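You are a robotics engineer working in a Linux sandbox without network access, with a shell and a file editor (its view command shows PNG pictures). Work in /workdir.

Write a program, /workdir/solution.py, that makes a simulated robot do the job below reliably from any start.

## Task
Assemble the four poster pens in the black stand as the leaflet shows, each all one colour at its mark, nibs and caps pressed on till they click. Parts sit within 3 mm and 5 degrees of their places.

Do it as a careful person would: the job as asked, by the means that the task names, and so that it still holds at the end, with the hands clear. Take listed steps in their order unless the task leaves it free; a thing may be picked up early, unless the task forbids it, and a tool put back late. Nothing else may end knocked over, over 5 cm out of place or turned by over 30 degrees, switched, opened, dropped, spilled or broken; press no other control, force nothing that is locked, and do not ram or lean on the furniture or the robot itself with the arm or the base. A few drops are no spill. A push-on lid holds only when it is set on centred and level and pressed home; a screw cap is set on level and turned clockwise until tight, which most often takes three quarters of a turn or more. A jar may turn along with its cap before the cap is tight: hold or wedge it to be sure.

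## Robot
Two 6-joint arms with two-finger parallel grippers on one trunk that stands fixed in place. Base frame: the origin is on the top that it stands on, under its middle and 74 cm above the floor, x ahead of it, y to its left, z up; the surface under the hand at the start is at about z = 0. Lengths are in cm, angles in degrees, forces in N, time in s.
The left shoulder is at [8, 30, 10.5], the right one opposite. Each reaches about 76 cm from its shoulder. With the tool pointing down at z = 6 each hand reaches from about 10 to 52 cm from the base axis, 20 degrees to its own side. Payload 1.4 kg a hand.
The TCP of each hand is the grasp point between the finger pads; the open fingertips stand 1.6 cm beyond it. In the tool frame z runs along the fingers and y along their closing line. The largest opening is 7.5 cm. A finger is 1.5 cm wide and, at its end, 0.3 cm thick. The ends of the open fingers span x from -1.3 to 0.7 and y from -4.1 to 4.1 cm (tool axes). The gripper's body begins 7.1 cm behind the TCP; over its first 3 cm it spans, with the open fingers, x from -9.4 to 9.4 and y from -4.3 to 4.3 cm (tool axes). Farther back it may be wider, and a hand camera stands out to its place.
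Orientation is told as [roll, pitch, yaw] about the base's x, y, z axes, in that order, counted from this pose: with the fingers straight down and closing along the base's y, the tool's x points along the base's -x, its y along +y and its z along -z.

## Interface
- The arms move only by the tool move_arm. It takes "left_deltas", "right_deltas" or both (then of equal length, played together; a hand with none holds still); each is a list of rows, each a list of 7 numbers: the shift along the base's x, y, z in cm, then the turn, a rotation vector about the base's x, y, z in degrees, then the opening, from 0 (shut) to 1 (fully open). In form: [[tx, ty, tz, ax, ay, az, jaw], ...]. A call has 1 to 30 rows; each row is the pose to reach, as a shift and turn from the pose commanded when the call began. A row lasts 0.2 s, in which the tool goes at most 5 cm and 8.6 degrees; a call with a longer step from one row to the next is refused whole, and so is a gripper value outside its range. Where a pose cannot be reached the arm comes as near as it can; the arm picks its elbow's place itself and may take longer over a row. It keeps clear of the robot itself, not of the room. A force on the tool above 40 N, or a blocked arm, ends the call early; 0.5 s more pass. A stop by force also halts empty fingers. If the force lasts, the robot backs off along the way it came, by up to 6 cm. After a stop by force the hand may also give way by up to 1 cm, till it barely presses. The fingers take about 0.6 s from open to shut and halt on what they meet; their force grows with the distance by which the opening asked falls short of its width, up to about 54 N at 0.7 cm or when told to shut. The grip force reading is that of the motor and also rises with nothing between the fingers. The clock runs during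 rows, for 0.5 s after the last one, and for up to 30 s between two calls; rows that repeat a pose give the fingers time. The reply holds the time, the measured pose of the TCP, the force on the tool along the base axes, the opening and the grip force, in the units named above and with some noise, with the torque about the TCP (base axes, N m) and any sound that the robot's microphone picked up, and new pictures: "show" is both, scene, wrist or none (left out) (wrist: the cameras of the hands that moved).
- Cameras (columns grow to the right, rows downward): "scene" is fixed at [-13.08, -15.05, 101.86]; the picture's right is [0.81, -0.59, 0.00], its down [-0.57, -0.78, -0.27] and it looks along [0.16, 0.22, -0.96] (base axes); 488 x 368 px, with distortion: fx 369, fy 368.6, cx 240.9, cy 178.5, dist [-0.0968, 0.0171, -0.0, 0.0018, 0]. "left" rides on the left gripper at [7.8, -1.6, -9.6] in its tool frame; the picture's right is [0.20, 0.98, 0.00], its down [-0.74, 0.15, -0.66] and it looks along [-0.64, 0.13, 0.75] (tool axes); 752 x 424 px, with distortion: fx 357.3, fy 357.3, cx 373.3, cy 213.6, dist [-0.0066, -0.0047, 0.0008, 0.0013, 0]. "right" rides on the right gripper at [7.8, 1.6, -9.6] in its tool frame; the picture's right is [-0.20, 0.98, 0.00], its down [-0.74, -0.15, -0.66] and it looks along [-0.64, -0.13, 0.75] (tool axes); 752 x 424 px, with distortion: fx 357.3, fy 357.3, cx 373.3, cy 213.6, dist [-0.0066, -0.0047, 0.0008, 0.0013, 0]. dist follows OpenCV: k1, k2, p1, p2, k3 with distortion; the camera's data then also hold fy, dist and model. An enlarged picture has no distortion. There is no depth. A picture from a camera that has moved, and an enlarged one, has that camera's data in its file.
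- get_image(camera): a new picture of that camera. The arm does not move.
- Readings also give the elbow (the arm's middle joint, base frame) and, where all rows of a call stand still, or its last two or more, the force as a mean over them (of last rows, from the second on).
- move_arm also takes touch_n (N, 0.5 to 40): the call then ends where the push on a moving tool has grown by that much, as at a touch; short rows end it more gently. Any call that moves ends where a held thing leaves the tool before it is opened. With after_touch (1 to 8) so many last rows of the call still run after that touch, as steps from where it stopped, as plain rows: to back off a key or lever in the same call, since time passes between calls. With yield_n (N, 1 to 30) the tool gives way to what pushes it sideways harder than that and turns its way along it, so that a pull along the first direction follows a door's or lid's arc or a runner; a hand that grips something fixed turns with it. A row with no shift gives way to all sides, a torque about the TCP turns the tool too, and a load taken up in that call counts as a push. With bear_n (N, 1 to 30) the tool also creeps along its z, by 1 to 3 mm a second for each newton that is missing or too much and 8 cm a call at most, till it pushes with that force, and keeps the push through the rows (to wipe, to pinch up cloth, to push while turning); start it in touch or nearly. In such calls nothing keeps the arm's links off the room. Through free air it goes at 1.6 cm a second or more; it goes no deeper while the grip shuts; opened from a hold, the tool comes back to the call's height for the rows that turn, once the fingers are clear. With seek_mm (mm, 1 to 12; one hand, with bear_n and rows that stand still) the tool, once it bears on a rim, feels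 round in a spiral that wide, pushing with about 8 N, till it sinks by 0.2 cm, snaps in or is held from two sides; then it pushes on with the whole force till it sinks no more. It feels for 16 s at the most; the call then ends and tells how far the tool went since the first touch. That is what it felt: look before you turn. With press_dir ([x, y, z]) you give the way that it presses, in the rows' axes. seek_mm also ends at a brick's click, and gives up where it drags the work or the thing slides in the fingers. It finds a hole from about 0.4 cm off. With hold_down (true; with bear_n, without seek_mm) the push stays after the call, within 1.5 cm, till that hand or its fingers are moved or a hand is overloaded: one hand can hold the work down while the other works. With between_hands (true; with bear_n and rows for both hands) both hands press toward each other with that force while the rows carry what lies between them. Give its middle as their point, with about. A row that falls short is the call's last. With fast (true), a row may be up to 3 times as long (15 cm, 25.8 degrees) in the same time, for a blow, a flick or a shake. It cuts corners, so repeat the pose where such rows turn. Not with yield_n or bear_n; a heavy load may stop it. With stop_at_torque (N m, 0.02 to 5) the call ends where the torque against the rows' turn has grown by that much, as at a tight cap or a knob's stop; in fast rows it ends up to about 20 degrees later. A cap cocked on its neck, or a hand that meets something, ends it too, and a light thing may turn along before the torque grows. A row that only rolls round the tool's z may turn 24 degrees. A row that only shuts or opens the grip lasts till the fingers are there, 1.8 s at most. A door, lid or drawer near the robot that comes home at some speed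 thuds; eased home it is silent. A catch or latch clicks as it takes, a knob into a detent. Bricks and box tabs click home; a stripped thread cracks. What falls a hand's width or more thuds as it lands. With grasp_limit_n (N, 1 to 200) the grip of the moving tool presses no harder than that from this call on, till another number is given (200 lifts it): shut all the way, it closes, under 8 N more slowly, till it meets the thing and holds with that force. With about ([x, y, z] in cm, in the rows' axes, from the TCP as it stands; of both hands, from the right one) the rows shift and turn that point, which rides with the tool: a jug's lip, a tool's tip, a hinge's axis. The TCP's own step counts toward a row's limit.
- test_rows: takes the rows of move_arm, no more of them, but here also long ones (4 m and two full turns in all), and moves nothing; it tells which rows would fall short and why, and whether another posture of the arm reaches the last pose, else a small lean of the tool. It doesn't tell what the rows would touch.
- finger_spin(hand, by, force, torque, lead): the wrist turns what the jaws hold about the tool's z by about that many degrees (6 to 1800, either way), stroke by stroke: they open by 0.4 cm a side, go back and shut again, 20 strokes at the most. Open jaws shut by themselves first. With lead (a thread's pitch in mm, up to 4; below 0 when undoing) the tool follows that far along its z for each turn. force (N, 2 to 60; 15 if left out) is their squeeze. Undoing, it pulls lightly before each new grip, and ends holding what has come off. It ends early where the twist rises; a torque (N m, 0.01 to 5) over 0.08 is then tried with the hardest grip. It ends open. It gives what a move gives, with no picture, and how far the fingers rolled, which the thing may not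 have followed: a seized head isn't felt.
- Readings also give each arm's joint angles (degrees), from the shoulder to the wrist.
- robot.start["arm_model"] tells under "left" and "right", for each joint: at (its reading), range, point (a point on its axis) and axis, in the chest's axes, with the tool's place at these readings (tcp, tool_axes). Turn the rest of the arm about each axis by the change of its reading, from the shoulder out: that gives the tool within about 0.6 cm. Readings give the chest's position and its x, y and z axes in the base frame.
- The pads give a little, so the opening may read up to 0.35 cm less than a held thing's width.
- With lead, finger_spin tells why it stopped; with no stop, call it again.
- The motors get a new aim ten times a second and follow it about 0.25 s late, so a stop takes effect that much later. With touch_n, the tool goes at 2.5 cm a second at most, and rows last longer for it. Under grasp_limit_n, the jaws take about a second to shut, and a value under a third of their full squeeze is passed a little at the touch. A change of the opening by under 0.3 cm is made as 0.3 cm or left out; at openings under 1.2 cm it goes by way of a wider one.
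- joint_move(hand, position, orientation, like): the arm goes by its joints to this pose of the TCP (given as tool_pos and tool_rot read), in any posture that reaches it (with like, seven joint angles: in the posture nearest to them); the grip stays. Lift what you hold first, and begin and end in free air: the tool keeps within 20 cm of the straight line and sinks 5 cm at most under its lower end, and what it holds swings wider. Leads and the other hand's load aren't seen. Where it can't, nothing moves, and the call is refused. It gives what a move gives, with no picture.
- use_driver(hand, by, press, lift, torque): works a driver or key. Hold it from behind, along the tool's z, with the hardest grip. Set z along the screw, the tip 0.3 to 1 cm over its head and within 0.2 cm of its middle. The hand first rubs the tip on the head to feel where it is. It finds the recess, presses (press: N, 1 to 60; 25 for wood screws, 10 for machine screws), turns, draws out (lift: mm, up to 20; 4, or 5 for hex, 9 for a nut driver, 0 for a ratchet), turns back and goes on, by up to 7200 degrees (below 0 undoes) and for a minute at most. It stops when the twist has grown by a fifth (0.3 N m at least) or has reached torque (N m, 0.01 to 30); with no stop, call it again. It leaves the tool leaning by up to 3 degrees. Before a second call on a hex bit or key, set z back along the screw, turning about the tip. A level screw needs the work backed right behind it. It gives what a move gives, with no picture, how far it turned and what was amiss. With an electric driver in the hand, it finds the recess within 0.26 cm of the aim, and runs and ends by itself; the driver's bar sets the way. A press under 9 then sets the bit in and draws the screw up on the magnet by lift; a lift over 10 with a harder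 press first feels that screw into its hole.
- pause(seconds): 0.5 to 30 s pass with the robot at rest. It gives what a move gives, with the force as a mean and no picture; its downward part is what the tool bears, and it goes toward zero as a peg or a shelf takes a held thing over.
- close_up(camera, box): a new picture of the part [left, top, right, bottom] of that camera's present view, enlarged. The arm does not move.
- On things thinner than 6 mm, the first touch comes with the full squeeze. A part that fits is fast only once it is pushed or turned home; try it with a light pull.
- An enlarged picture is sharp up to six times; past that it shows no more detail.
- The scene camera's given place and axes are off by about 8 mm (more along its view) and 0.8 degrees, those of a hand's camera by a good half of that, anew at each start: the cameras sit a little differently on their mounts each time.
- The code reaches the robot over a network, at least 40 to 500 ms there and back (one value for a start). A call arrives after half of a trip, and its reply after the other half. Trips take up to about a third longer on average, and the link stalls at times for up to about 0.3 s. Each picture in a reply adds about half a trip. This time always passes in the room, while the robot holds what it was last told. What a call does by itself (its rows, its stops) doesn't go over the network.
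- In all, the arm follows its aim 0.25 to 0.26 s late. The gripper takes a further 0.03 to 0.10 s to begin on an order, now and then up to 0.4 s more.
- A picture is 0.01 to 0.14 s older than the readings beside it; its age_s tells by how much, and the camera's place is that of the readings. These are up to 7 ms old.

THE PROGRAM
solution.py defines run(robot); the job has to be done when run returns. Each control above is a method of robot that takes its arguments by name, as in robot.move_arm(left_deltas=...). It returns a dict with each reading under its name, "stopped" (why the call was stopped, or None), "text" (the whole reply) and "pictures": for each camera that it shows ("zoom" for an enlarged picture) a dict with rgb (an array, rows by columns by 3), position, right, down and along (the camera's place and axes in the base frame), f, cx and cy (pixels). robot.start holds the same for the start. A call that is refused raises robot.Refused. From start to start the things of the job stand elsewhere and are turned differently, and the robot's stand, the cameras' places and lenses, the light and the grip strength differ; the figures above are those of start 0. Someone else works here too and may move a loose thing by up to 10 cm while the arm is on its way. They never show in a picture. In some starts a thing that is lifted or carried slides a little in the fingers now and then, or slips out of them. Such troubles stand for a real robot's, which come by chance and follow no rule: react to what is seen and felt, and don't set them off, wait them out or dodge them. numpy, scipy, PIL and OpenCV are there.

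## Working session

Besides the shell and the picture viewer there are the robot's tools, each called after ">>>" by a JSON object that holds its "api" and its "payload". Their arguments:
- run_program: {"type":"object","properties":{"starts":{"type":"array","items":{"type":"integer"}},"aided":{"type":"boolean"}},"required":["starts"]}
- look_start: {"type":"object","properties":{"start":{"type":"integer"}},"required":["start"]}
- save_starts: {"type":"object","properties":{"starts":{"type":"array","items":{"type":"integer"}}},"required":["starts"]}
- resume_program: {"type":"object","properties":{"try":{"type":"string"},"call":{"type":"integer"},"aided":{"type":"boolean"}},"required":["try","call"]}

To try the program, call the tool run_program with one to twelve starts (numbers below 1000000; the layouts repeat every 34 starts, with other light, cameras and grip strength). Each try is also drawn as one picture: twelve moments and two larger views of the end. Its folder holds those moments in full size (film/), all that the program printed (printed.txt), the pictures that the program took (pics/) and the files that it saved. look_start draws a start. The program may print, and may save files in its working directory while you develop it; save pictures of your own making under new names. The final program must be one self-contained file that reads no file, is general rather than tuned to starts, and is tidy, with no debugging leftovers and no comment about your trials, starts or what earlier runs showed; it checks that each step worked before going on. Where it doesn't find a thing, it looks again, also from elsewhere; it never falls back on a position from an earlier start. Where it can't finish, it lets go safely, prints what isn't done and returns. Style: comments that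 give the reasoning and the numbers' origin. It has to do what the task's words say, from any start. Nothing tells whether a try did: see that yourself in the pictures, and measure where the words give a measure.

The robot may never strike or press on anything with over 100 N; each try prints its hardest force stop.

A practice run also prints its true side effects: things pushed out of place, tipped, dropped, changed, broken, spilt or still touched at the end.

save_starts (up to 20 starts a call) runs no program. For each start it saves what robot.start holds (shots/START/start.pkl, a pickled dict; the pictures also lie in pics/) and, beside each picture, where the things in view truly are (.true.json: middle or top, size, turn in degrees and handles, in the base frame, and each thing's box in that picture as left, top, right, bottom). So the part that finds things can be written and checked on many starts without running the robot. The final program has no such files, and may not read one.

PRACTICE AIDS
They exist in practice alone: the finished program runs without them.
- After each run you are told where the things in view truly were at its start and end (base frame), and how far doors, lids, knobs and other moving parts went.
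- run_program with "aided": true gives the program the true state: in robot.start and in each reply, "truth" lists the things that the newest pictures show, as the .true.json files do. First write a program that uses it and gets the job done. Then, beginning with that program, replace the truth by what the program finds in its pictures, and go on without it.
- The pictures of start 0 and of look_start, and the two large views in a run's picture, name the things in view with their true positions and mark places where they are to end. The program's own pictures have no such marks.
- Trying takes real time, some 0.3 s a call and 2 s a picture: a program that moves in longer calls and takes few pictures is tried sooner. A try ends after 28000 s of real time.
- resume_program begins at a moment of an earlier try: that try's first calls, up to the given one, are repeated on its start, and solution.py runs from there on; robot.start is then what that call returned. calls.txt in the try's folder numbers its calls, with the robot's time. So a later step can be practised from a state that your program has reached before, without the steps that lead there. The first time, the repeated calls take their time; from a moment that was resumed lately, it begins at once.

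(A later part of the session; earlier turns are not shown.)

```bash
cd /workdir && cat src/60_cell.py src/70_grips.py
```

```text
# ------------------------------------------------------------------------------------------------
# The work cell: what is known of the room, and how to get about in it and look at it
# ------------------------------------------------------------------------------------------------

# The hands keep to the near part of the table, which they can survey. What lies beyond counts as filled.
NEAR_AREA = grid(np.arange(10, 35, 4), np.arange(-30, 80, 4), [1])
BEYOND = [Box(shift([67, 0, 0]), (60, 260, 26)), Box(shift([76, 0, 20]), (50, 260, 80)),
          Box(shift([-27, 0, 0]), (40, 260, 40))]
# Until the survey is done: no part is taller than 11 cm, and a leaflet may lean back behind them.
UNSURVEYED = [Box(shift([40, 0, 0]), (64, 260, 22)), Box(shift([31.5, 40, 0]) @ turn(1, 27) @ shift([6, 0, 16]), (12, 124, 32))]


# The merit above which a fit is taken for the part; false fits seldom pass 0.4.
SURE = {BARREL: 0.62, CORE: 0.7, NIB: 0.52, CAP: 0.7}
STAND = "stand"


def parked(side):
    """Folded up high and turned outward, clear of the other arm's way."""
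    return np.array([92 * SIDES[side], -22, 85, 72, 0, 0], float)


class Cell:
    def __init__(self, robot):
        self.random = np.random.default_rng(0)
        self.arms = [Arm(robot, side) for side in SIDES]
        self.views, self.stand, self.leaflet, self.racks = [], None, None, []
        self.parts = {(shape, colour): Part(shape, colour) for shape in SHAPES for colour in range(4)}
        self.surveyed, self.sightings = False, []

    def other(self, arm):
        return self.arms[arm is self.arms[0]]

    def solids(self, without=()):
        """All that stands on the table, but for the given parts and racks (or STAND)."""
        solids = robot_body() + ([self.leaflet] if self.leaflet else [])
        solids += [rack.solid for rack in self.racks if rack not in without] + self.pegs()
        if self.stand is not None and STAND not in without:
            solids.append(Box(self.stand @ shift(Z * STAND_SIZE[2] / 2), STAND_SIZE))
        return solids + [solid for part in self.parts.values() if part not in without for solid in part.solids()]

    def pegs(self):
        """The bare pegs: in the row where caps stand, across from the nibs."""
        pegs = []
        for rack in self.racks:
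            feet = [(part.shape, carry(inverse(rack.top), part.pose[None, :3, 3])[0]) for part in self.parts.values()
                    if part.pose is not None and part.pose[2, 2] > 0.99 and rack.under(part.pose[None, :3, 3])[0]]
            rack.peg_side = np.sign(sum(foot[1] * ((shape is CAP) - (shape is NIB)) for shape, foot in feet)) or rack.peg_side
            rows = [ROW_Y * rack.peg_side] if rack.peg_side else [-ROW_Y, ROW_Y]
            pegs += [Rod(*carry(rack.top, [place, place + PEG_HEIGHT * Z]), PEG_RADIUS) for place in grid(SLOT_X, rows, [0])
                     if rack.height == RACK_HEIGHTS[0] and all(length((foot - place)[:2]) > 1 for _, foot in feet)]
        return pegs

    def screens(self):
        """What hides the table, or shows the pens' colours without being a part."""
        marks = [Box(self.stand @ shift([0, MARK_Y, MARK_TOP]), (18, 2, 0.1))]
        return robot_body() + marks + ([self.leaflet] if self.leaflet else [])

    def support(self, points):
        """The height of the surface under these points."""
        on_stand = (abs(carry(inverse(self.stand), points)[..., :2]) < STAND_SIZE[:2] / 2).all(-1)
        return np.max([on_stand * STAND_SIZE[2]] + [rack.under(points) * rack.height for rack in self.racks], 0)

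    def arm_solids(self, arm, q):
        """An arm as rods, for the other one to keep off."""
        frames = arm.true_links(q)
        joints = [frames[k][:3, 3] for k in (1, 2, 3)] + [carry(frames[5], [[0, 0, 3]])[0], frames[6][:3, 3]]
        hand = Box(frames[6] @ shift([0.5, 0, -6]), (21, 9, 15))
        return [Rod(a - 3 * unit(b - a), b + 3 * unit(b - a), 6) for a, b in zip(joints, joints[1:4])] + [hand]

    def space(self, arm, opening, without=(), other_at=None):
        other = self.other(arm)
        solids = self.solids(without) + BEYOND + ([] if self.surveyed else UNSURVEYED)
        solids += self.arm_solids(other, other.q if other_at is None else other_at)
        return Space(arm, opening, solids, arm.part is not None and arm.part not in without)

    def go(self, arm, goal):
        """Takes an arm to these joint angles; the other one is parked first."""
        other = self.other(arm)
        if abs(other.q - parked(other.side)).max() > 8:
            self.travel(other, parked(other.side))
        self.travel(arm, goal)

    def travel(self, arm, goal):
        way = self.space(arm, arm.opening).path(arm.q, goal, self.random)
        arm.local = np.eye(4)
        if way is None or not arm.follow(way):
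            raise Trouble("the %s arm found no free way" % arm.side)

    def viewpoints(self, arm, targets, distances, elevations, count):
        """Free postures in which the camera has one of the targets a little above the fingertips."""
        tries, draw = 40 * count, self.random.uniform
        aims = targets[self.random.integers(len(targets), size=tries)]
        cameras = (shift(aims) @ turn(2, draw(-180, 180, tries)) @ turn(1, 90 + draw(*elevations, tries))
                   @ turn(2, draw(30, 150, tries)) @ shift(-Z * draw(*distances, (tries, 1))) @ turn(0, -17))
        q = arm.joints_for(cameras @ inverse(arm.mount))
        q = q[joint_room(q) > 4][:4 * count]
        space = self.space(arm, FULL_OPENING, other_at=parked(self.other(arm).side))
        return q[space.clearance(q) > (2 if self.surveyed else 2.9)][:count]

    def sight_lines(self, arm, q, points):
        """From the points to the camera in each posture; and which of them the picture would show."""
        tools = arm.true_tool(q)
        cameras = tools @ arm.mount
        shown = arm.lens.inside(arm.lens.pixels(carry(inverse(cameras), points)), 12)
        in_hand = carry(inverse(tools), points)
        shown[shown] = ~behind_hand(in_hand[shown], arm.mount[:3, 3], arm.opening, 0.3)
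        return cameras[:, None, :3, 3] - points, shown

    def look_over(self, points, earlier, distances=(22, 40)):
        """Takes the picture that adds most to the earlier views of these points."""
        seen = [(view.camera[:3, 3] - points, view.sees(points, self.solids())) for view in earlier]
        best = (0, None, None)
        for arm in self.arms:
            q = self.viewpoints(arm, points, distances, (45, 90), 120)
            if not len(q):
                continue
            lines, shown = self.sight_lines(arm, q, points)
            gain = shown * ramp(length(lines), 60, 24) * ramp(unit(lines)[..., 2], 0.4, 0.75)
            for line, was_seen in seen:  # a view from nearly the same side adds little
                again = 0.35 + 0.6 * ramp(angle_between(lines, line), 35, 10)
                gain = gain * (1 - again * was_seen * ramp(length(line), 55, 28))
            for k in np.argsort(-gain.sum(1))[:12]:
                score = gain[k] @ ~in_shadow(points, points[0] + lines[k, 0], self.solids(), 0.1)
                score *= 1 if abs(arm.q - parked(arm.side)).max() > 8 else 0.8  # changing arms takes time
                best = max(best, (score, arm, q[k]), key=lambda option: option[0])
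        if best[1] is None:
            raise Trouble("no place to look from")
        self.go(best[1], best[2])
        self.views.append(best[1].look())
        return self.views[-1]

    def measure_mounts(self):
        for arm in self.arms:
            views = [arm.look()]
            for opening in (4.5, 1.5):
                arm.play([arm.command] * 4, jaw=opening)
                views.append(arm.look())
            views.append(arm.zoom(views[-1].project(arm.tool[:3, 3]), 2.5))
            arm.mount = arm.finger_mount = find_mount(views)[0]
            # Folding up before turning keeps the hand above all that has not been seen yet.
            arm.follow([arm.q, np.r_[arm.q[0], parked(arm.side)[1:]], parked(arm.side)])

    def sight_stand(self, view):
        """A sighting of the stand from where the arm is, or None; from afar the picture is enlarged."""
        fit = find_stand(view)
        middle = self.stand if fit is None else fit.pose
        views = [view]
        if middle is not None and length(middle[:3, 3] - view.camera[:3, 3]) > 28:
            views.append(view.arm.zoom(view.project(middle[:3, 3] + 3 * Z), length(middle[:3, 3] - view.camera[:3, 3]) / 19))
            fit = find_stand(views[1]) or fit
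        if fit is None:
            return None
        fit = fit_outline(views, stand_outline(), fit.pose, [2] * 3 + [6] * 3, 0.15)
        # The leaflet shows stands too, but none of them level and on the table.
        if fit.found < 0.7 or abs(fit.pose[2, 3]) > 4 or angle_between(fit.pose[:3, 2], Z) > 12:
            return None
        return 0, view, inverse(view.camera) @ fit.pose, fit.covariance

    def recalibrate(self):
        marks, misfits = calibrate(self.arms, [self.stand] + [rack.top for rack in self.racks], self.sightings)
        self.stand, self.racks = marks[0], [Rack(top) for top in marks[1:]]
        for view in self.views:
            view.place()
        return misfits

    def calibrate_on_stand(self):
        for _ in range(14):
            sighting = self.sight_stand(self.look_over(NEAR_AREA, self.views, (30, 45)))
            if sighting:
                self.stand, self.sightings = levelled(sighting[1].camera @ sighting[2]), [sighting]
                self.recalibrate()
                break
        else:
            raise Trouble("the stand is nowhere to be seen")
        for arm in (sighting[1].arm, self.other(sighting[1].arm)):
            tried = [view.q for _, view, _, _ in self.sightings if view.arm is arm]
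            blocking = robot_body() + self.arm_solids(self.other(arm), parked(self.other(arm).side))
            for _ in range(12):
                if sum(view.arm is arm for _, view, _, _ in self.sightings) >= 5:
                    break
                # Postures as unlike each other as can be tell the most about the joints.
                marks = carry(self.stand, grid(SLOT_X, [MARK_Y, HOLE_Y], [MARK_TOP]))
                far = max(36, length(self.stand[:2, 3] - [6, 30 * SIDES[arm.side]]) - 15)
                q = self.viewpoints(arm, marks[2:6], (19, far), (30, 90), 200)
                lines, shown = self.sight_lines(arm, q, marks)
                novelty = np.min([length(q - old) for old in tried], 0) if tried else 200 - length(q - arm.q)
                order = np.argsort(-novelty * shown.mean(1) ** 3)[:40]
                tried.append(q[min(order, key=lambda k: in_shadow(marks, marks[0] + lines[k, 0], blocking, 0.5).sum() // 2)])
                self.go(arm, tried[-1])
                self.views.append(arm.look())
                sighting = self.sight_stand(self.views[-1])
                if sighting:
                    self.sightings.append(sighting)
                    self.recalibrate()

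    def find_furniture(self):
        """The leaflet and the racks; the racks then extend the calibration to where the parts are."""
        area = NEAR_AREA[abs(NEAR_AREA[:, 1] - self.stand[1, 3]) < 40]
        for count in (4, 3, 3, 3):
            for _ in range(count):
                self.look_over(area, self.views)
            self.leaflet = find_leaflet(self.views, self.random)
            self.racks = find_racks(self.views, self.screens())
            if self.leaflet and len(self.racks) == 2:
                break
        for number, rack in enumerate(self.racks, 1):
            corners = carry(rack.top, grid([-9, 0, 9], [-4.5, 4.5], [0]))
            for arm in self.arms:
                for view in best_views([view for view in self.views if view.arm is arm], corners, self.screens(), 4):
                    fit = sight_rack(view, rack)
                    if fit:
                        self.sightings.append((number, view, inverse(view.camera) @ fit.pose, 2 * fit.covariance))
        self.recalibrate()
        self.leaflet = find_leaflet(self.views, self.random)

    def suspects(self, view, wanted):
        """Pixels and places of the patches in the wanted parts' colours that nothing known explains."""
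        unknown = unexplained(view, self.screens(), self.parts.values())
        spots = np.array([px for colour in {part.colour for part in wanted if part.pose is None}
                          for px, _ in patches(view, colour, unknown)]).reshape(-1, 2)
        places = on_plane(view, spots, 2)
        near = abs(places[:, 0] - 21) < 23
        return spots[near], places[near]

    def scan(self, wanted, area, count):
        """Looks for the wanted parts from up to count places, enlarging every patch that may be one."""
        earlier = []
        while len(earlier) < count and any(part.pose is None for part in wanted):
            hints = [self.suspects(view, wanted)[1] for view in earlier]
            view = self.look_over(np.vstack([area] + 4 * hints), earlier, (20, 32))
            earlier.append(view)
            done = []
            for _ in range(5):
                spots, places = self.suspects(view, wanted)
                far = length(places - view.camera[:3, 3])
                new = (far < 45) & ~np.any([(abs(spots - middle) < reach).all(1) for middle, reach in done], 0)
                if not new.any():
                    break
                # A window of about 23 x 13 cm round the patch that has most others near it.
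                spots, times = spots[new], np.clip(far[new].mean() / 11, 1.6, 4)
                reach = view.size / 2 / times - 3 * view.f[0] / far[new].mean()
                near = (abs(spots - spots[:, None]) < 1.3 * reach).all(-1)
                group = spots[near[near.sum(1).argmax()]]
                done.append(((group.min(0) + group.max(0)) / 2, 1.01 * np.maximum(reach, 0)))
                self.identify(view.arm.zoom(done[-1][0], times), wanted)

    def survey(self):
        self.measure_mounts()
        self.calibrate_on_stand()
        self.find_furniture()
        self.scan(list(self.parts.values()), NEAR_AREA[abs(NEAR_AREA[:, 1] - self.stand[1, 3]) < 40], 12)
        self.surveyed = True

    def search(self, part):
        """Looks for a part round where it was last, then everywhere."""
        if part.last_place is not None:
            self.find_rack_again(part)
            area = grid(np.arange(-10, 11, 2.5), np.arange(-10, 11, 2.5), [1]) + part.last_place * [1, 1, 0]
            self.scan([part], area[area[:, 0] > 5], 4)
        self.scan([part], grid(np.arange(2, 40, 4), np.arange(-40, 84, 4), [1]), 12)
        if part.pose is None:
            raise Trouble("the %s is nowhere to be seen" % part.name)

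    def find_rack_again(self, part):
        """A part that is not in its place may have gone with its rack; then so have the others."""
        for rack in [rack for rack in self.racks if rack.under(part.last_place[None])[0]]:
            area, views = grid(np.arange(-15, 16, 3), np.arange(-15, 16, 3), [0]) + rack.top[:3, 3], []
            while len(views) < 4 and not any(sight_rack(view, rack) for view in views):
                views.append(self.look_over(area, views, (26, 38)))
            for found in find_racks(views, self.screens()) if len(views) == 4 else ():
                if found.height == rack.height:
                    top = min(found.top, found.top @ turn(2, 180), key=lambda top: angle_between(top[:3, 0], rack.top[:3, 0]))
                    move = top @ inverse(rack.top)
                    note("rack moved", step_between(rack.top, top))
                    for other in self.parts.values():
                        if other.pose is not None and rack.under(other.pose[None, :3, 3])[0]:
                            other.pose = move @ other.pose
                    part.last_place = carry(move, [part.last_place])[0]
                    self.racks[self.racks.index(rack)] = Rack(top)

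    def find_stand_again(self):
        """Finds the stand after it may have been moved; what is in it goes along."""
        area, earlier = grid(np.arange(-12, 13, 4), np.arange(-12, 13, 4), [4]) + self.stand[:3, 3], []
        for _ in range(6):
            earlier.append(self.look_over(area, earlier, (28, 40)))
            sighting = self.sight_stand(earlier[-1])
            if sighting:
                move = levelled(earlier[-1].camera @ sighting[2]) @ inverse(self.stand)
                note("stand moved", step_between(self.stand, move @ self.stand))
                self.stand = move @ self.stand
                for part in self.parts.values():
                    part.pose = move @ part.pose if part.fitted else part.pose
                return
        raise Trouble("the stand is nowhere to be seen")

    def identify(self, view, wanted):
        for shape in (BARREL, CORE, CAP, NIB):  # the larger parts first, so that they explain their patches
            missing = [part for part in wanted if part.shape is shape and part.pose is None]
            unknown = unexplained(view, self.screens(), self.parts.values()) if missing else None
            for part in missing:
                fit = find_part(view, part, unknown, self.solids(), self.support)
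                note_fit("seen", view, part, fit)
                if fit and fit.merit > SURE[shape]:
                    part.pose = rested(view, shape, fit.pose, self.support)

# ------------------------------------------------------------------------------------------------
# Grips. The part's axis lies between the pads; the fingers may lean from along it (0) to across it.
# ------------------------------------------------------------------------------------------------

# For each shape: its radius where it is held, that stretch of its length, and the heights down to
# which the fingers may come. They leave free what goes into a hole, and keep off the nib's flange.
HOLDS = {BARREL: (0.9, 3.2, 9.2, [6.8, 5.2, 3.6]), CORE: (0.58, 2.8, 7.8, [5.6, 4.2, 2.8]),
         NIB: (0.68, 1.1, 2.4, [1.22, 1.5]), CAP: (0.975, 0.2, 3.75, [1.5, 0.7, 2.3])}
# At this lean the wrist is right above the part, so that pressing does not bend it.
BEST_LEAN = 13
PAD_RIM = np.array([[x, 0, z] for z in np.linspace(1.6, -1.6, 33) for x in np.linspace(finger_at(z)[0], FINGER_FRONT, 12)])


def grips_of(shape):
    """The tool's poses in the part's frame, their leans, and their costs."""
    _, low, high, feet = HOLDS[shape]
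    lean, reach, foot = grid(np.arange(BEST_LEAN - 102, 92, 6), np.arange(-1.5, 1.6, 0.12), feet).T
    tools = shift(reach[:, None] * X) @ turn(1, -lean) @ FINGERS_DOWN @ shift(-FINGERTIP)
    pad = carry(tools, PAD_RIM)
    tools[:, 2, 3] += foot - np.where(abs(pad[..., 0]) < 0.8, pad[..., 2], 9).min(1)
    # The line of contact should be long, and well inside the pad.
    x, _, z = np.moveaxis(carry(inverse(tools), np.linspace(low, high, 60)[:, None] * Z), -1, 0)
    inside = np.min([1.6 - z, z + 2, FINGER_FRONT - x, 0.75 * (x - finger_at(z)[0])], 0)
    contact = ramp(inside, 0, 0.45).mean(1) * (high - low)
    cost = 2 * ramp(contact, 1.1, 0.3) + ramp(contact, 2.2, 0) + abs(lean - BEST_LEAN) / 30
    # The camera has to see the part's foot and what is below it: its picture ends 10 degrees off the
    # tool's z. The top of a long part must stay out of the gripper's body.
    x, _, z = np.moveaxis(carry(inverse(tools), [-1.5 * Z, shape.length * Z]), -1, 0)
    sight = np.degrees(np.arctan2(7.8 - x[:, 0], 9.6 + z[:, 0]))
    cost += ramp(sight, 19, 13) + 0.4 * abs(feet[0] - foot)
    good = (contact > 0.35) & (sight > 13) & (z[:, 1] > -4.5)
    return tools[good], lean[good], cost[good]


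GRIPS = {shape: grips_of(shape) for shape in SHAPES}


def raised(at, height):
    return shift(np.multiply.outer(height, Z)) @ at


def stretch(arm, at):
    """The cost of working far from the shoulder, where the joints' friction moves the hand most."""
    return 2 * ramp(length(at[:2, 3] - [6, 30 * SIDES[arm.side]]), 30, 70)


class Pick:
    """A way to take a part: the tool's pose and opening, and how far above it the hand waits."""

    def __init__(self, arm, cost, tool, opening, lean, rise, held):
        self.arm, self.cost, self.tool, self.opening, self.lean, self.rise = arm, cost, tool, opening, lean, rise
        self.held = held  # the part in the tool frame, once the fingers have shut


def picks(cell, arm, part, near=None):
    """Yields the best pick at each lean, the likeliest leans first; near limits them to one hand pose."""
    grips, leans, costs = GRIPS[part.shape]
    waist, upright = HOLDS[part.shape][0], abs(part.pose[2, 2]) > 0.9
    turns = np.arange(0, 360, 15 if upright else 6)
    spin, number = grid(turns, np.arange(len(grips))).astype(int).T
    tools = along(part.pose[:3, 2], part.pose[:3, 3]) @ turn(2, spin) @ grips[number]
    tips = carry(tools, [[-0.65, 0, 1.6], [FINGER_FRONT, 0, 1.6]])[..., 2].min(1)
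    top = part.shape.hull(part.pose)[:, 2].max()
    # The hand may sag by a centimetre on arrival; on the way back the part has to leave its hole.
    rise = np.maximum(top - tips + 1.5, part.shape.sunk + 1.3)
    room = np.minimum(joint_room(arm.joints_for(tools)), joint_room(arm.joints_for(raised(tools, rise))))
    cost = costs[number] + ramp(room, 15, 3) + 5 * abs(tools[:, 2, 1]) + stretch(arm, part.pose)
    if near is None:  # a grip that came to nothing is not the first choice again
        cost += sum(1.5 * ramp(length(step_between(old, tools)[:, 3:]), 40, 10) for old in part.tried)
    usable = (room > 3) & (abs(tools[:, 2, 1]) < 0.23) & (tools[:, 2, 2] < -0.3) & (tips > 0.05)
    if near is not None:
        apart = length(step_between(near.tool, tools)[:, 3:])
        usable, cost = usable & (leans[number] == near.lean) & (apart < 25), cost + apart / 20
    # The gaps between the part and the two fingers; in a tight spot one or both have to be small.
    gaps = [(0.65, 0.65), (0.35, 0.35)] if upright else list(itertools.product((0.65, 0.35, 0.2, 0.05), repeat=2))
    local = [solid for solid in cell.solids([part]) if solid.distance(part.pose[None, :3, 3])[0] < part.shape.length + 4]
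    for lean in sorted(set(leans[number[usable]]), key=lambda lean: cost[usable & (leans[number] == lean)].min()):
        rows = np.flatnonzero(usable & (leans[number] == lean))
        if upright:  # nothing limits the depth of the grip, so the best few will do
            rows = rows[costs[number[rows]] <= np.sort(np.unique(costs[number[rows]]))[:3][-1]]
        options = []
        for a, b in gaps:
            opening, beside = 2 * waist + a + b, tools[rows] @ shift(Y * (a - b) / 2)
            points = hand_balls(arm.side, opening)
            points = carry(beside, points[points[:, 2] > -1.5, :3])
            # Raised a little, the fingers' clearance is that to the sides and not that to what is below.
            touch, side = (np.min([solid.distance(points + height * Z).min(1) for solid in local]
                                  + [points[..., 2].min(1) + height], 0) for height in (0, 0.35))
            play = np.minimum(side, min(a, b))
            total = cost[rows] + 4 * ramp(play, 0.35, 0) + 0.5 * ramp(min(a, b), 0.65, 0.05) + 0.3 * ramp(touch, 0.15, 0)
            options += [(total[k], rows[k], opening, beside[k]) for k in np.flatnonzero((touch > 0.02) & (side > 0.04))]
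        best, checked = None, set()
        for total, row, opening, tool in sorted(options, key=lambda option: option[0]):
            if best and total > best.cost:
                break
            if spin[row] in checked:
                continue
            checked.add(spin[row])
            space = cell.space(arm, opening, [part], other_at=parked(cell.other(arm).side))
            body = space.clearance(arm.joints_for(raised(tool, np.array([0, rise[row]]))), fingertips=False).min()
            total += 2 * ramp(body, 1.5, 0.4)
            if body > 0.4 and (best is None or total < best.cost):
                best = Pick(arm, total, tool, opening, lean, rise[row], inverse(turn(2, spin[row]) @ grips[number[row]]))
        if best:
            yield best


def placings(cell, arm, part, held, goal, rise):
    """The best tool pose that puts the held part at goal, coming from rise cm above; and its cost."""
    tools = goal @ turn(2, np.arange(0, 360, 10)) @ inverse(held)
    q = arm.joints_for(raised(tools[:, None], np.array([0, rise / 2, rise])))
    room = joint_room(q).min(1)
    tools, q, room = tools[room > 1], q[room > 1], room[room > 1]
    if not len(tools):
        return None, np.inf
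    pen = [other for other in cell.parts.values() if other.colour == part.colour and other.fitted]
    space = cell.space(arm, 2 * HOLDS[part.shape][0] + 1, [part] + pen, other_at=parked(cell.other(arm).side))
    clear = space.clearance(q.reshape(-1, 6)).reshape(-1, 3).min(1)
    # The camera should see the place past the other pens.
    eyes = (raised(tools, rise) @ arm.mount)[:, :3, 3]
    mouth, others = carry(goal, circle(Z * (rise - 1.5), 1.0, 8)[0]), cell.solids([part] + pen)
    hidden = np.array([in_shadow(mouth, eye, others, 0.1).mean() for eye in eyes])
    cost = 2 * ramp(clear, 1.8, 0.4) + 1.5 * ramp(room, 20, 4) + 3 * hidden + 1.5 * stretch(arm, goal) + abs(q[:, 0, 4]) / 90
    # The grip that comes about differs a little from the planned one, so plans should not go to the limits.
    cost += 4 * ramp(clear, 0.7, 0.2) + 4 * ramp(room, 6, 1)
    cost[clear < 0.2] = np.inf
    return tools[cost.argmin()], cost.min()


def plan(cell, part, goal, rise):
    """The cheapest pick from which the part can be put at goal (any pick if goal is None), or None."""
    best, best_cost = None, np.inf
    for arm in cell.arms:
        for pick in picks(cell, arm, part):
            if pick.cost > best_cost + 1.5:
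                break
            cost = pick.cost + 0.3 * (abs(arm.q - parked(arm.side)).max() < 8)
            if cost < best_cost and goal is not None:
                cost += placings(cell, arm, part, pick.held, goal, rise)[1]
            if cost < best_cost:
                best, best_cost = pick, cost
    note("plan", part.name, best and '%s lean %d open %.2f cost %.2f %.2f' % (best.arm.side, best.lean, best.opening, best.cost, best_cost), best and best.held[:3, 3])
    return best
```

```bash
cd /workdir && cat src/80_job.py; for f in dev/common.py dev/full.py dev/mk.sh dev/brief.sh dev/shots.py dev/blob.py dev/ed.py; do echo "--- $f"; cat $f; done
```

```text
# ------------------------------------------------------------------------------------------------
# The assembly
# ------------------------------------------------------------------------------------------------

HOLE_FLOOR = 1.0
# For each shape: what it goes into or onto, the height of its foot over that one's foot when it is
# home, and how far above that the two first meet. The barrel's height counts from the table.
SEATS = {BARREL: (None, HOLE_FLOOR, STAND_SIZE[2] - HOLE_FLOOR), CORE: (BARREL, 0.35, 8.85),
         NIB: (BARREL, 8.4, 0.8), CAP: (NIB, 1.08, 3.0)}
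HOVER = 1.8  # above the meeting place: more than the arm sags, plus the calibration's error
CORE_DEPTH = 5.0  # the fingers cannot follow the core into the barrel; from there it slides home
CARRY_FORCE = 30
PATIENCE = 5  # tries for each part


def between_pads(held):
    """The nearest pose (tool frame) that flat pads allow: the axis in their middle plane."""
    return shift(held[:3, 3] * [1, 0, 1]) @ turn(1, np.degrees(np.arctan2(held[0, 2], held[2, 2])))


def upright_at(tool, held, place):
    """The tool pose nearest to this one in which the held part stands upright at place."""
    now = tool @ held
    axis = np.cross(now[:3, 2], Z)
    straight = twist(np.r_[0, 0, 0, unit(axis) * angle_between(now[:3, 2], Z)]) @ now
    return pose(straight[:3, :3], place) @ inverse(held)


def correct(views, move):
    """Moves the arm of these pictures within the model of the room."""
    views[0].arm.local = move @ views[0].arm.local
    for view in views:
        view.place()


class Job(Cell):
    stand_in_doubt = False

    def base_of(self, part):
        return self.parts.get((SEATS[part.shape][0], part.colour))

    def seat(self, part):
        """Where the part's foot is to end. A pen may lean a little, so its top is what counts."""
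        _, height, entry = SEATS[part.shape]
        if part.shape is BARREL:
            return carry(self.stand, [[SLOT_X[part.colour], HOLE_Y, height]])[0]
        return carry(self.base_of(part).pose, [(height + entry) * Z])[0] - entry * Z

    def way_in(self, part):
        """The part's pose where the fingers let go, and how far above that it hovers."""
        entry = SEATS[part.shape][2]
        depth = 2.5 if part.shape is CORE else entry
        return shift(self.seat(part) + (entry - depth) * Z), depth + HOVER

    def anchor(self, views, mark, hiding=(), spread=1.0):
        """Corrects the arm's calibration where it is now, by the stand or a rack in its pictures."""
        solids = self.solids([mark]) + list(hiding)
        known, outline = (self.stand, stand_outline(solids)) if mark is STAND else (mark.top, mark.outline(solids))
        fit = fit_outline(views, outline, known, spread * np.array([0.5, 0.5, 0.4, 0.8, 0.8, 1]), 0.7 * spread)
        note("anchor", "stand" if mark is STAND else "rack", "f%.2f n%d" % (fit.found, fit.count), untwist(inverse(known) @ fit.pose))
        if fit.found < 0.6 or fit.count < 15:
            return False
        correct(views, known @ inverse(fit.pose))
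        return True

    def inspect(self, arm, part):
        """Measures a resting part, and its near neighbours, from the waiting hand."""
        marks = sorted([STAND] + self.racks,
                       key=lambda mark: length((self.stand if mark is STAND else mark.top)[:2, 3] - part.pose[:2, 3]))
        wide = arm.look()
        anchored = any(self.anchor([wide], mark) for mark in marks[:2])
        hull = part.shape.hull(part.pose)
        near = [other for other in self.parts.values() if other is not part and not other.fitted
                and any(solid.distance(hull).min() < 2 for solid in other.solids())]
        view = arm.frame(np.vstack([other.shape.hull(other.pose) for other in [part] + near]), 1.0)
        solids = self.solids([part])
        fit = fit_part([view], part, part.pose, solids, reach=0.6)
        if fit.merit < SURE[part.shape]:
            note_fit("doubt", view, part, fit)
            known = [other for other in self.parts.values() if other is not part]
            found = find_part(view, part, unexplained(view, self.screens(), known), solids, self.support)
            fit = found if found and found.merit > fit.merit else fit
        fit = right_way_round(view, part, fit, solids)
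        note_fit("inspect", view, part, fit)
        if fit.merit < SURE[part.shape] - 0.15:
            part.lose(part.pose)
            raise Trouble("the %s is not where it was" % part.name)
        # So near, the part's size tells its distance as well as an anchor does, and better than the calibration.
        part.pose = rested(view, part.shape, fit.pose, self.support)
        correct([view], shift((0.5 if anchored else 1) * (part.pose - fit.pose)[:3, 3]))
        note("   rested", (part.pose - fit.pose)[:3, 3])
        for other in near:
            fit = fit_part([view], other, other.pose, self.solids([other]), reach=0.6)
            note_fit("near", view, other, fit)
            if fit.merit > SURE[other.shape]:
                other.pose = rested(view, other.shape, fit.pose, self.support)

    def grasp(self, part, pick, force):
        """Shuts the fingers on a part; gives the pick as it was finally made."""
        arm = pick.arm
        part.tried.append(pick.tool)
        self.go(arm, arm.joints_for(raised(pick.tool, pick.rise)))
        arm.set_jaw(pick.opening)
        self.inspect(arm, part)
        pick = next(picks(self, arm, part, pick), None)
        if pick is None:
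            raise Trouble("the %s needs another grip" % part.name)
        note("pick open %.2f cost %.2f" % (pick.opening, pick.cost))
        arm.set_jaw(pick.opening)
        for height in np.linspace(pick.rise - 1.1, 0, int(pick.rise))[:-1]:
            arm.settle(raised(pick.tool, height), (0.25, 0.4), 4)
        arm.settle(pick.tool, (0.18, 0.12), 5)
        arm.set_jaw(0, grasp_limit_n=force)
        note("grip", arm.opening, arm.reply[arm.side + "_gripper_force"], arm.miss(pick.tool))
        # The pads give by up to 0.35 cm.
        if not -0.38 < arm.opening - 2 * HOLDS[part.shape][0] < 0.15:
            arm.set_jaw(pick.opening)
            raise Trouble("the fingers missed the %s" % part.name)
        arm.part, arm.held = part, between_pads(inverse(arm.tool) @ part.pose)
        return pick

    def fetch(self, part):
        pick = plan(self, part, *self.way_in(part))
        if pick is None:
            raise Trouble("there is no grip for the %s" % part.name)
        pick = self.grasp(part, pick, CARRY_FORCE)
        part.pose, start = None, pick.arm.tool
        for height in np.linspace(0, pick.rise, 4)[1:]:
            pick.arm.slide(raised(start, height))
        return pick.arm

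    def aim(self, arm, first):
        """Measures the held part and its place in one picture."""
        part, base = arm.part, self.base_of(arm.part)
        mouth = self.seat(part) + SEATS[part.shape][2] * Z
        views = [arm.look()] if first else []
        anchored = first and self.anchor(views, STAND, part.solids(arm.tool @ arm.held))
        shown = [part.shape.hull(arm.tool @ arm.held), circle(mouth, 1, 8)[0]] + [mouth - 3.5 * Z] * bool(base)
        views.append(arm.frame(np.vstack(shown), 0.9))
        view, hiding = views[-1], part.solids(arm.tool @ arm.held)
        if base:
            spread = [0.15, 0.15, 0.05, 1, 1] if anchored else [0.4, 0.4, 0.15, 1, 1] if first else [0.1, 0.1, 0.03, 0.3, 0.3]
            fit = fit_part(views, base, base.pose, self.solids([base]) + hiding, spread, 0.5 if first else 0.25)
            note_fit("target", view, base, fit)
            note("   moved", untwist(inverse(base.pose) @ fit.pose))
            seen = fit.found > 0.55 and fit.count > 20
            base.pose = fit.pose if seen else base.pose
        else:
            seen = self.anchor(views, STAND, hiding, 0.3)
        if first and not seen:
            self.stand_in_doubt = True
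            raise Trouble("the place for the %s is not where it was" % part.name)
        guess, solids = view.tool @ arm.held, self.solids()
        fit = fit_part([view], part, guess, solids, [0.3, 0.2, 0.3, 2, 3] if first else [0.15, 0.1, 0.1, 0.7, 1], 0.5 if first else 0.25)
        if fit.found < 0.7:  # it may have slid or swung between the pads
            note_fit("doubt", view, part, fit)
            grip = shift(carry(inverse(arm.held), [FINGERTIP / 2])[0] * Z)
            fits = [fit_part([view], part, guess @ grip @ shift([x, 0, z]) @ turn(1, swing) @ inverse(grip), solids, [0.4, 0.2, 0.4, 2, 5], 0.5)
                    for x, z, swing in grid([0], [-1.4, -0.7, 0, 0.7], [-20, -10, 0, 10, 20])]
            best = max(fits, key=lambda fit: fit.found * min(fit.count, 60))
            fit = best if best.found > fit.found + 0.1 else fit
        note_fit("held", view, part, fit)
        note("   moved in hand", untwist(inverse(guess) @ fit.pose), "off", fit.pose[:3, 3] - self.seat(part))
        if fit.found > 0.5:
            arm.held = inverse(view.tool) @ fit.pose

    def over_seat(self, arm, height):
        """The tool's pose in which the held part is this high above where it first meets its place."""
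        return upright_at(arm.tool, arm.held, self.seat(arm.part) + (SEATS[arm.part.shape][2] + height) * Z)

    def lower(self, arm, heights, aside=0):
        """Takes the held part down through these heights; False where something is in its way."""
        return all(arm.settle(shift(aside * np.ones(3)) @ self.over_seat(arm, height), (np.inf, 0.24), 2) for height in heights)

    def insert(self, arm):
        part = arm.part
        goal, rise = self.way_in(part)
        tool, cost = placings(self, arm, part, arm.held, goal, rise)
        if cost == np.inf:
            raise Trouble("the hand has no room to put the %s in" % part.name)
        self.go(arm, arm.joints_for(raised(tool, rise)))
        self.aim(arm, True)
        arm.snapped = False
        arm.settle(self.over_seat(arm, 0.9), (0.3, 0.3), 3)
        depth = SEATS[part.shape][2] - (0.1 if part.shape is BARREL else 0.25)
        if part.shape is CORE:
            depth = min(CORE_DEPTH, carry(inverse(arm.held), PAD_RIM)[:, 2].min() - 0.4)
        # The wrist is too soft to slide a part that has caught on the rim, so it lifts off and tries anew,
        # in a widening spiral. Going steadily down keeps the joints' friction on one side, and errors small.
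        for attempt in range(9):
            above, aside = arm.command, carry(turn(2, 137 * attempt), [0.07 * np.sqrt(max(attempt - 1, 0)) * X])[0]
            for height in (0.6, 0.35):
                arm.slide(self.over_seat(arm, height))
            if attempt % 3 == 0:
                self.aim(arm, False)
            if self.lower(arm, np.linspace(0.1, -min(depth, 0.8), 4), aside):
                break
            note("blocked")
            arm.play(np.linspace(arm.command, above, 4)[1:])
            arm.slide(self.over_seat(arm, 1.0))
        else:
            raise Trouble("the %s does not go in" % part.name)
        part.fitted = True
        self.lower(arm, np.linspace(-0.8, -depth, int(depth / 0.7) + 1)[1:])
        note("in", (arm.tool @ arm.held)[:3, 3] - self.seat(part), arm.reply[arm.side + "_ft_force"])

    def put_down(self, arm):
        """Sets the held part down on a free patch of the table, standing or lying as the grip allows."""
        part, shape = arm.part, arm.part.shape
        spots = grid(np.arange(10, 29, 2), np.arange(-34, max(40, *(rack.top[1, 3] for rack in self.racks)), 2), [1])
        room = np.min([solid.distance(spots) for solid in self.solids()], 0)
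        worth = np.minimum(room, shape.length / 2 + 4) - [stretch(arm, shift(spot)) for spot in spots]
        options = []
        for _ in range(4):
            spot = spots[worth.argmax()]
            worth[length(spots - spot) < 6] = -99
            for tilt, heading in [(0, 0)] + [(shape.lying[0], heading) for heading in range(0, 360, 30)]:
                goal = shift(spot) @ turn(2, heading) @ turn(1, tilt) @ shift(-Z * shape.length / 2)
                goal = raised(goal, 0.3 - shape.hull(goal)[:, 2].min())
                options.append(placings(self, arm, part, arm.held, goal, 3))
        tool, cost = min(options, key=lambda option: option[1])
        if cost == np.inf:
            raise Trouble("there is no room to put the %s down" % part.name)
        note("put down", part.name, (tool @ arm.held)[:3, 3], (tool @ arm.held)[:3, 2], cost)
        self.go(arm, arm.joints_for(raised(tool, 3)))
        for height in (2, 1.2, 0.6, 0.2, -0.1, -0.3):
            arm.slide(raised(tool, height))
        self.release(arm)
        part.tried = []

    def press(self, arm):
        """Pushes straight down on the held part, harder step by step, till it snaps."""
        part = arm.part
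        arm.set_jaw(0, grasp_limit_n=200)
        rest = arm.command
        for force in range(6, 40, 3):
            if arm.snapped or abs(arm.reply[arm.side + "_ft_force"][2]) > 36:
                break
            # The joints are springs: these offsets make them push along the pen and not to the side.
            lead = torques(arm.true_links(arm.q), self.seat(part), -force * Z) / STIFFNESS
            if not arm.play(np.linspace(arm.command, rest + lead, 3)[1:]):
                break
            note("press", force, (arm.tool @ arm.held)[:3, 3] - self.seat(part), arm.reply[arm.side + "_ft_force"])
        arm.play(np.linspace(arm.command, rest, 5)[1:])
        part.clicked = arm.snapped

    def release(self, arm):
        """Opens the fingers and lifts them clear of the part."""
        part, arm.part = arm.part, None
        part.pose = arm.tool @ arm.held
        arm.play([arm.q + 0.3 * (arm.command - arm.q)], jaw=2 * HOLDS[part.shape][0] + 1)
        tips = carry(arm.tool, [[-0.65, 0, 1.6], [FINGER_FRONT, 0, 1.6]])[:, 2].min()
        away = raised(arm.tool, part.shape.hull(part.pose)[:, 2].max() - tips + 1.2)
        arm.slide(stepped(arm.tool, step_between(arm.tool, away) / 3))
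        arm.settle(away, (0.5, 0.5), 2)

    def check(self, arm, part):
        """Looks whether the part has gone home."""
        shown = self.base_of(part) if part.shape is CORE else part
        part.pose = shift(self.seat(part))
        views = [arm.look()]
        self.anchor(views, STAND)
        views.append(arm.frame(np.vstack([shown.shape.hull(shown.pose), part.pose[:3, 3] - Z]), 1.0))
        fit = fit_part(views, shown, shown.pose, self.solids([shown]), [0.2, 0.2, 0.5, 2, 2])
        note_fit("check", views[-1], shown, fit)
        note("   off", fit.pose[:3, 3] - self.seat(shown))
        if fit.found < 0.6 or length(fit.pose[:3, 3] - self.seat(shown)) > 0.8:
            if not part.clicked:
                part.lose(part.pose)
                raise Trouble("the %s is not in its place" % part.name)
        else:
            shown.pose = fit.pose

    def holder(self, part):
        return next((arm for arm in self.arms if arm.part is part), None)

    def advance(self, part):
        """Takes a part from wherever it is to its place, and presses it home if it is one that snaps."""
        if self.stand_in_doubt:
            self.find_stand_again()
            self.stand_in_doubt = False
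        if not part.fitted:
            if self.holder(part) is None and part.pose is None:
                self.search(part)
            arm = self.holder(part) or self.fetch(part)
            self.insert(arm)
            # Fingers that lie across the pen cannot press: the wrist would give way.
            if part.shape in (NIB, CAP) and (arm.snapped or angle_between(arm.tool[:3, 2], -Z) < 35):
                self.press(arm)
            self.release(arm)
            self.check(arm, part)
        if not self.done(part):
            pick = plan(self, part, None, 0)
            if pick is None:
                raise Trouble("there is no grip to press the %s with" % part.name)
            arm = pick.arm
            arm.snapped = False
            self.grasp(part, pick, 200)
            self.press(arm)
            self.release(arm)
            self.check(arm, part)
        if not self.done(part):
            raise Trouble("the %s did not snap" % part.name)

    def done(self, part):
        return part.fitted and (part.clicked or part.shape in (BARREL, CORE))

    def recover(self):
        """After a trouble: notes what has slipped out, and lifts the hands off the work."""
        for arm in self.arms:
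            if arm.part:
                arm.play([arm.command] * 4)  # empty fingers have shut by then
                if arm.part.fitted:
                    self.release(arm)
                elif arm.opening < HOLDS[arm.part.shape][0]:
                    note("lost", arm.part.name, arm.tool[:3, 3])
                    arm.part.lose(arm.tool)
                    arm.part = None
            for _ in range(4):
                up = raised(arm.tool, 1.2)
                if self.space(arm, arm.opening).clearance(arm.q)[0] > 1 or joint_room(arm.joints_for(up)) < 0:
                    break
                arm.slide(up)

    def attempt(self, step, *arguments):
        """Runs a step; after a trouble the hands are made safe, and False is given."""
        try:
            step(*arguments)
            return True
        except Trouble as trouble:
            note("TROUBLE", trouble)
            with contextlib.suppress(Trouble):
                self.recover()
            return False

    def stage(self, shape):
        """One step of the leaflet, for all pens that have come this far."""
        before = SHAPES[:SHAPES.index(shape)]
        parts = [self.parts[shape, colour] for colour in range(4) if all(self.done(self.parts[s, colour]) for s in before)]
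        while left := [part for part in parts if not self.done(part) and part.failures < PATIENCE]:
            # A part that gave trouble comes last: its neighbours may make room.
            part = min(left, key=lambda part: (part.failures, part.pose is None or part.pose[2, 2] < 0.9))
            # While it is in the hand it gets a second chance; after that, a new grip.
            if self.attempt(self.advance, part) or self.holder(part) and self.attempt(self.advance, part):
                continue
            part.failures += 1
            for _ in range(3):
                if self.holder(part):
                    self.attempt(self.put_down, self.holder(part))
            if self.holder(part):
                raise Trouble("the %s could not be put down" % part.name)
--- dev/common.py


import pickle
np.set_printoptions(precision=2, suppress=True, linewidth=170)
def pack(v): return dict(rgb=cv2.imencode('.png',v.rgb)[1],f=v.f,centre=v.centre,dist=v.dist,q=v.q,opening=v.opening,side=v.arm.side,white=v.white)
def calib_of(cell): return dict(arms={a.side:(a.errors,a.base,a.mount,a.finger_mount) for a in cell.arms},racks=[r.top for r in cell.racks],parts={p.name:p.pose for p in cell.parts.values()},fitted=[p.name for p in cell.parts.values() if p.fitted],stand=cell.stand,leaflet=None if cell.leaflet is None else (cell.leaflet.pose,cell.leaflet.half*2))
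def set_calib(cell,c):
    for a in cell.arms: a.errors,a.base,a.mount,a.finger_mount=[np.array(x) for x in c['arms'][a.side]]
    cell.stand=np.array(c['stand']);cell.racks=[Rack(t) for t in c.get('racks',[])]
    for p in cell.parts.values(): p.pose=c.get('parts',{}).get(p.name);p.fitted=p.name in c.get('fitted',[])
    if c['leaflet'] is not None: cell.leaflet=Box(np.array(c['leaflet'][0]),c['leaflet'][1],.3)
import base64
def resumed(robot,blob):
    for side in SIDES:
        if side not in robot.start.get('pictures',{}): robot.start.setdefault('pictures',{})[side]=robot.get_image(camera=side)['pictures'][side]
    cell=Job(robot);cell.surveyed=True;set_calib(cell,pickle.loads(base64.b64decode(blob)));return cell
LOG=[];SHOTS=[]
def note(*a):
    LOG.append(' '.join(str(np.round(x,2)) if isinstance(x,(float,np.floating,np.ndarray)) else str(x) for x in a))
    if globals().get('ECHO'): print(LOG[-1])
def note_miss(m,tag=''):
    t='%s(%d %d %d)'%(tag,*np.round(m*100))
    if LOG and LOG[-1].startswith('   miss'): LOG[-1]+=' '+t
    else: LOG.append('   miss '+t)
TRACE=[]
def note_text(reply,arm):
    TRACE.append((arm.side,arm.command.copy(),arm.q.copy(),len(LOG),reply["time_s"],reply[arm.side+"_ft_force"]))
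    for l in reply['text'].split('\n'):
        if not l.startswith(('left_','right_','time_s','chest','left joints','right joints')) and l.strip() and not l.startswith(('Moved','moved')): note('  TEXT',l[:200])
def note_fit(what,view,part,fit):
    if fit is None: return
    if not SHOTS or SHOTS[-1][0] is not view: SHOTS.append((view,view.arm.local.copy(),[]))
    SHOTS[-1][2].append((what,part.name,inverse(view.camera)@fit.pose))
    note(what,'#%d'%(len(SHOTS)-1),part.name,'m%.2f f%.2f n%d'%(getattr(fit,'merit',0),fit.found,fit.count),fit.pose[:3,3],'tilt %.1f'%angle_between(fit.pose[:3,2],Z))
def dump(cell,name='state.pkl'):
    open('log.txt','w').write('\n'.join(LOG)+'\n')
    pickle.dump(dict(calib=calib_of(cell),views=[pack(v) for v in cell.views],trace=TRACE,shots=[(pack(v),l,f) for v,l,f in SHOTS]),open(name,'wb'))
--- dev/full.py
def run(robot):
    import traceback,time
    job=Job(robot)
    try:
        job.survey();note('SURVEYED',len(TRACE),[p.name for p in job.parts.values() if p.pose is None])
        pickle.dump(dict(calib=calib_of(job),views=[]),open('survey.pkl','wb'))
        for shape in SHAPES:
            job.stage(shape);note('STAGE DONE',shape.name,job.arms[0].reply['time_s'],job.arms[1].reply['time_s'])
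            pickle.dump(dict(calib=calib_of(job),views=[]),open(shape.name+'.pkl','wb'))
        for a in job.arms: job.travel(a,parked(a.side))
    except Exception: note(traceback.format_exc());print(LOG[-1][-300:])
    print('undone',[p.name for p in job.parts.values() if not job.done(p)],'troubles',sum('TROUBLE' in l for l in LOG),'blocked',LOG.count('blocked'),'cpu %d'%time.process_time())
    dump(job)
--- dev/mk.sh
#!/bin/bash
cd /workdir; cat src/*.py dev/common.py "$@" > solution.py; python3 -m py_compile solution.py
--- dev/brief.sh
#!/bin/bash
# brief log of a run
sed -n '/SURVEYED/,$p' $1/log.txt | grep -v "^   miss\|rested\|^   moved\|^anchor\|^   off\|^near\|^pick\|^grip\|^press\|^held\|^target\|^check\|^inspect\|flip" | cut -c1-150 | uniq -c | sed 's/^ *1 //'
--- dev/shots.py
exec(open('/workdir/dev/ana.py').read())
r=sys.argv[1];p=glob.glob('/workdir/runs/%03d_*/state.pkl'%int(r))[0] if r.isdigit() else r
sel=None
if len(sys.argv)>2:
    sel=[]
    for t in sys.argv[2].split(','):
        a=t.split('-');sel+=range(int(a[0]),int(a[-1])+1)
n=len(sel) if sel else 99
shots(p,sel,*((4,.62) if n>6 else (3,.8) if n>4 else (2,1)))
--- dev/blob.py
import sys,pickle,base64
print("BLOB=%r"%base64.b64encode(pickle.dumps(pickle.load(open(sys.argv[1],'rb'))['calib'])))
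--- dev/ed.py
def sub(f,*pairs):
    s=open(f).read()
    for a,b in zip(pairs[::2],pairs[1::2]):
        assert a in s,(f,a)
        s=s.replace(a,b)
    open(f,'w').write(s)
def cut(f,a,b,new):
    s=open(f).read();i=s.index(a);j=s.index(b,i) if b else len(s);open(f,'w').write(s[:i]+new+s[j:])
```

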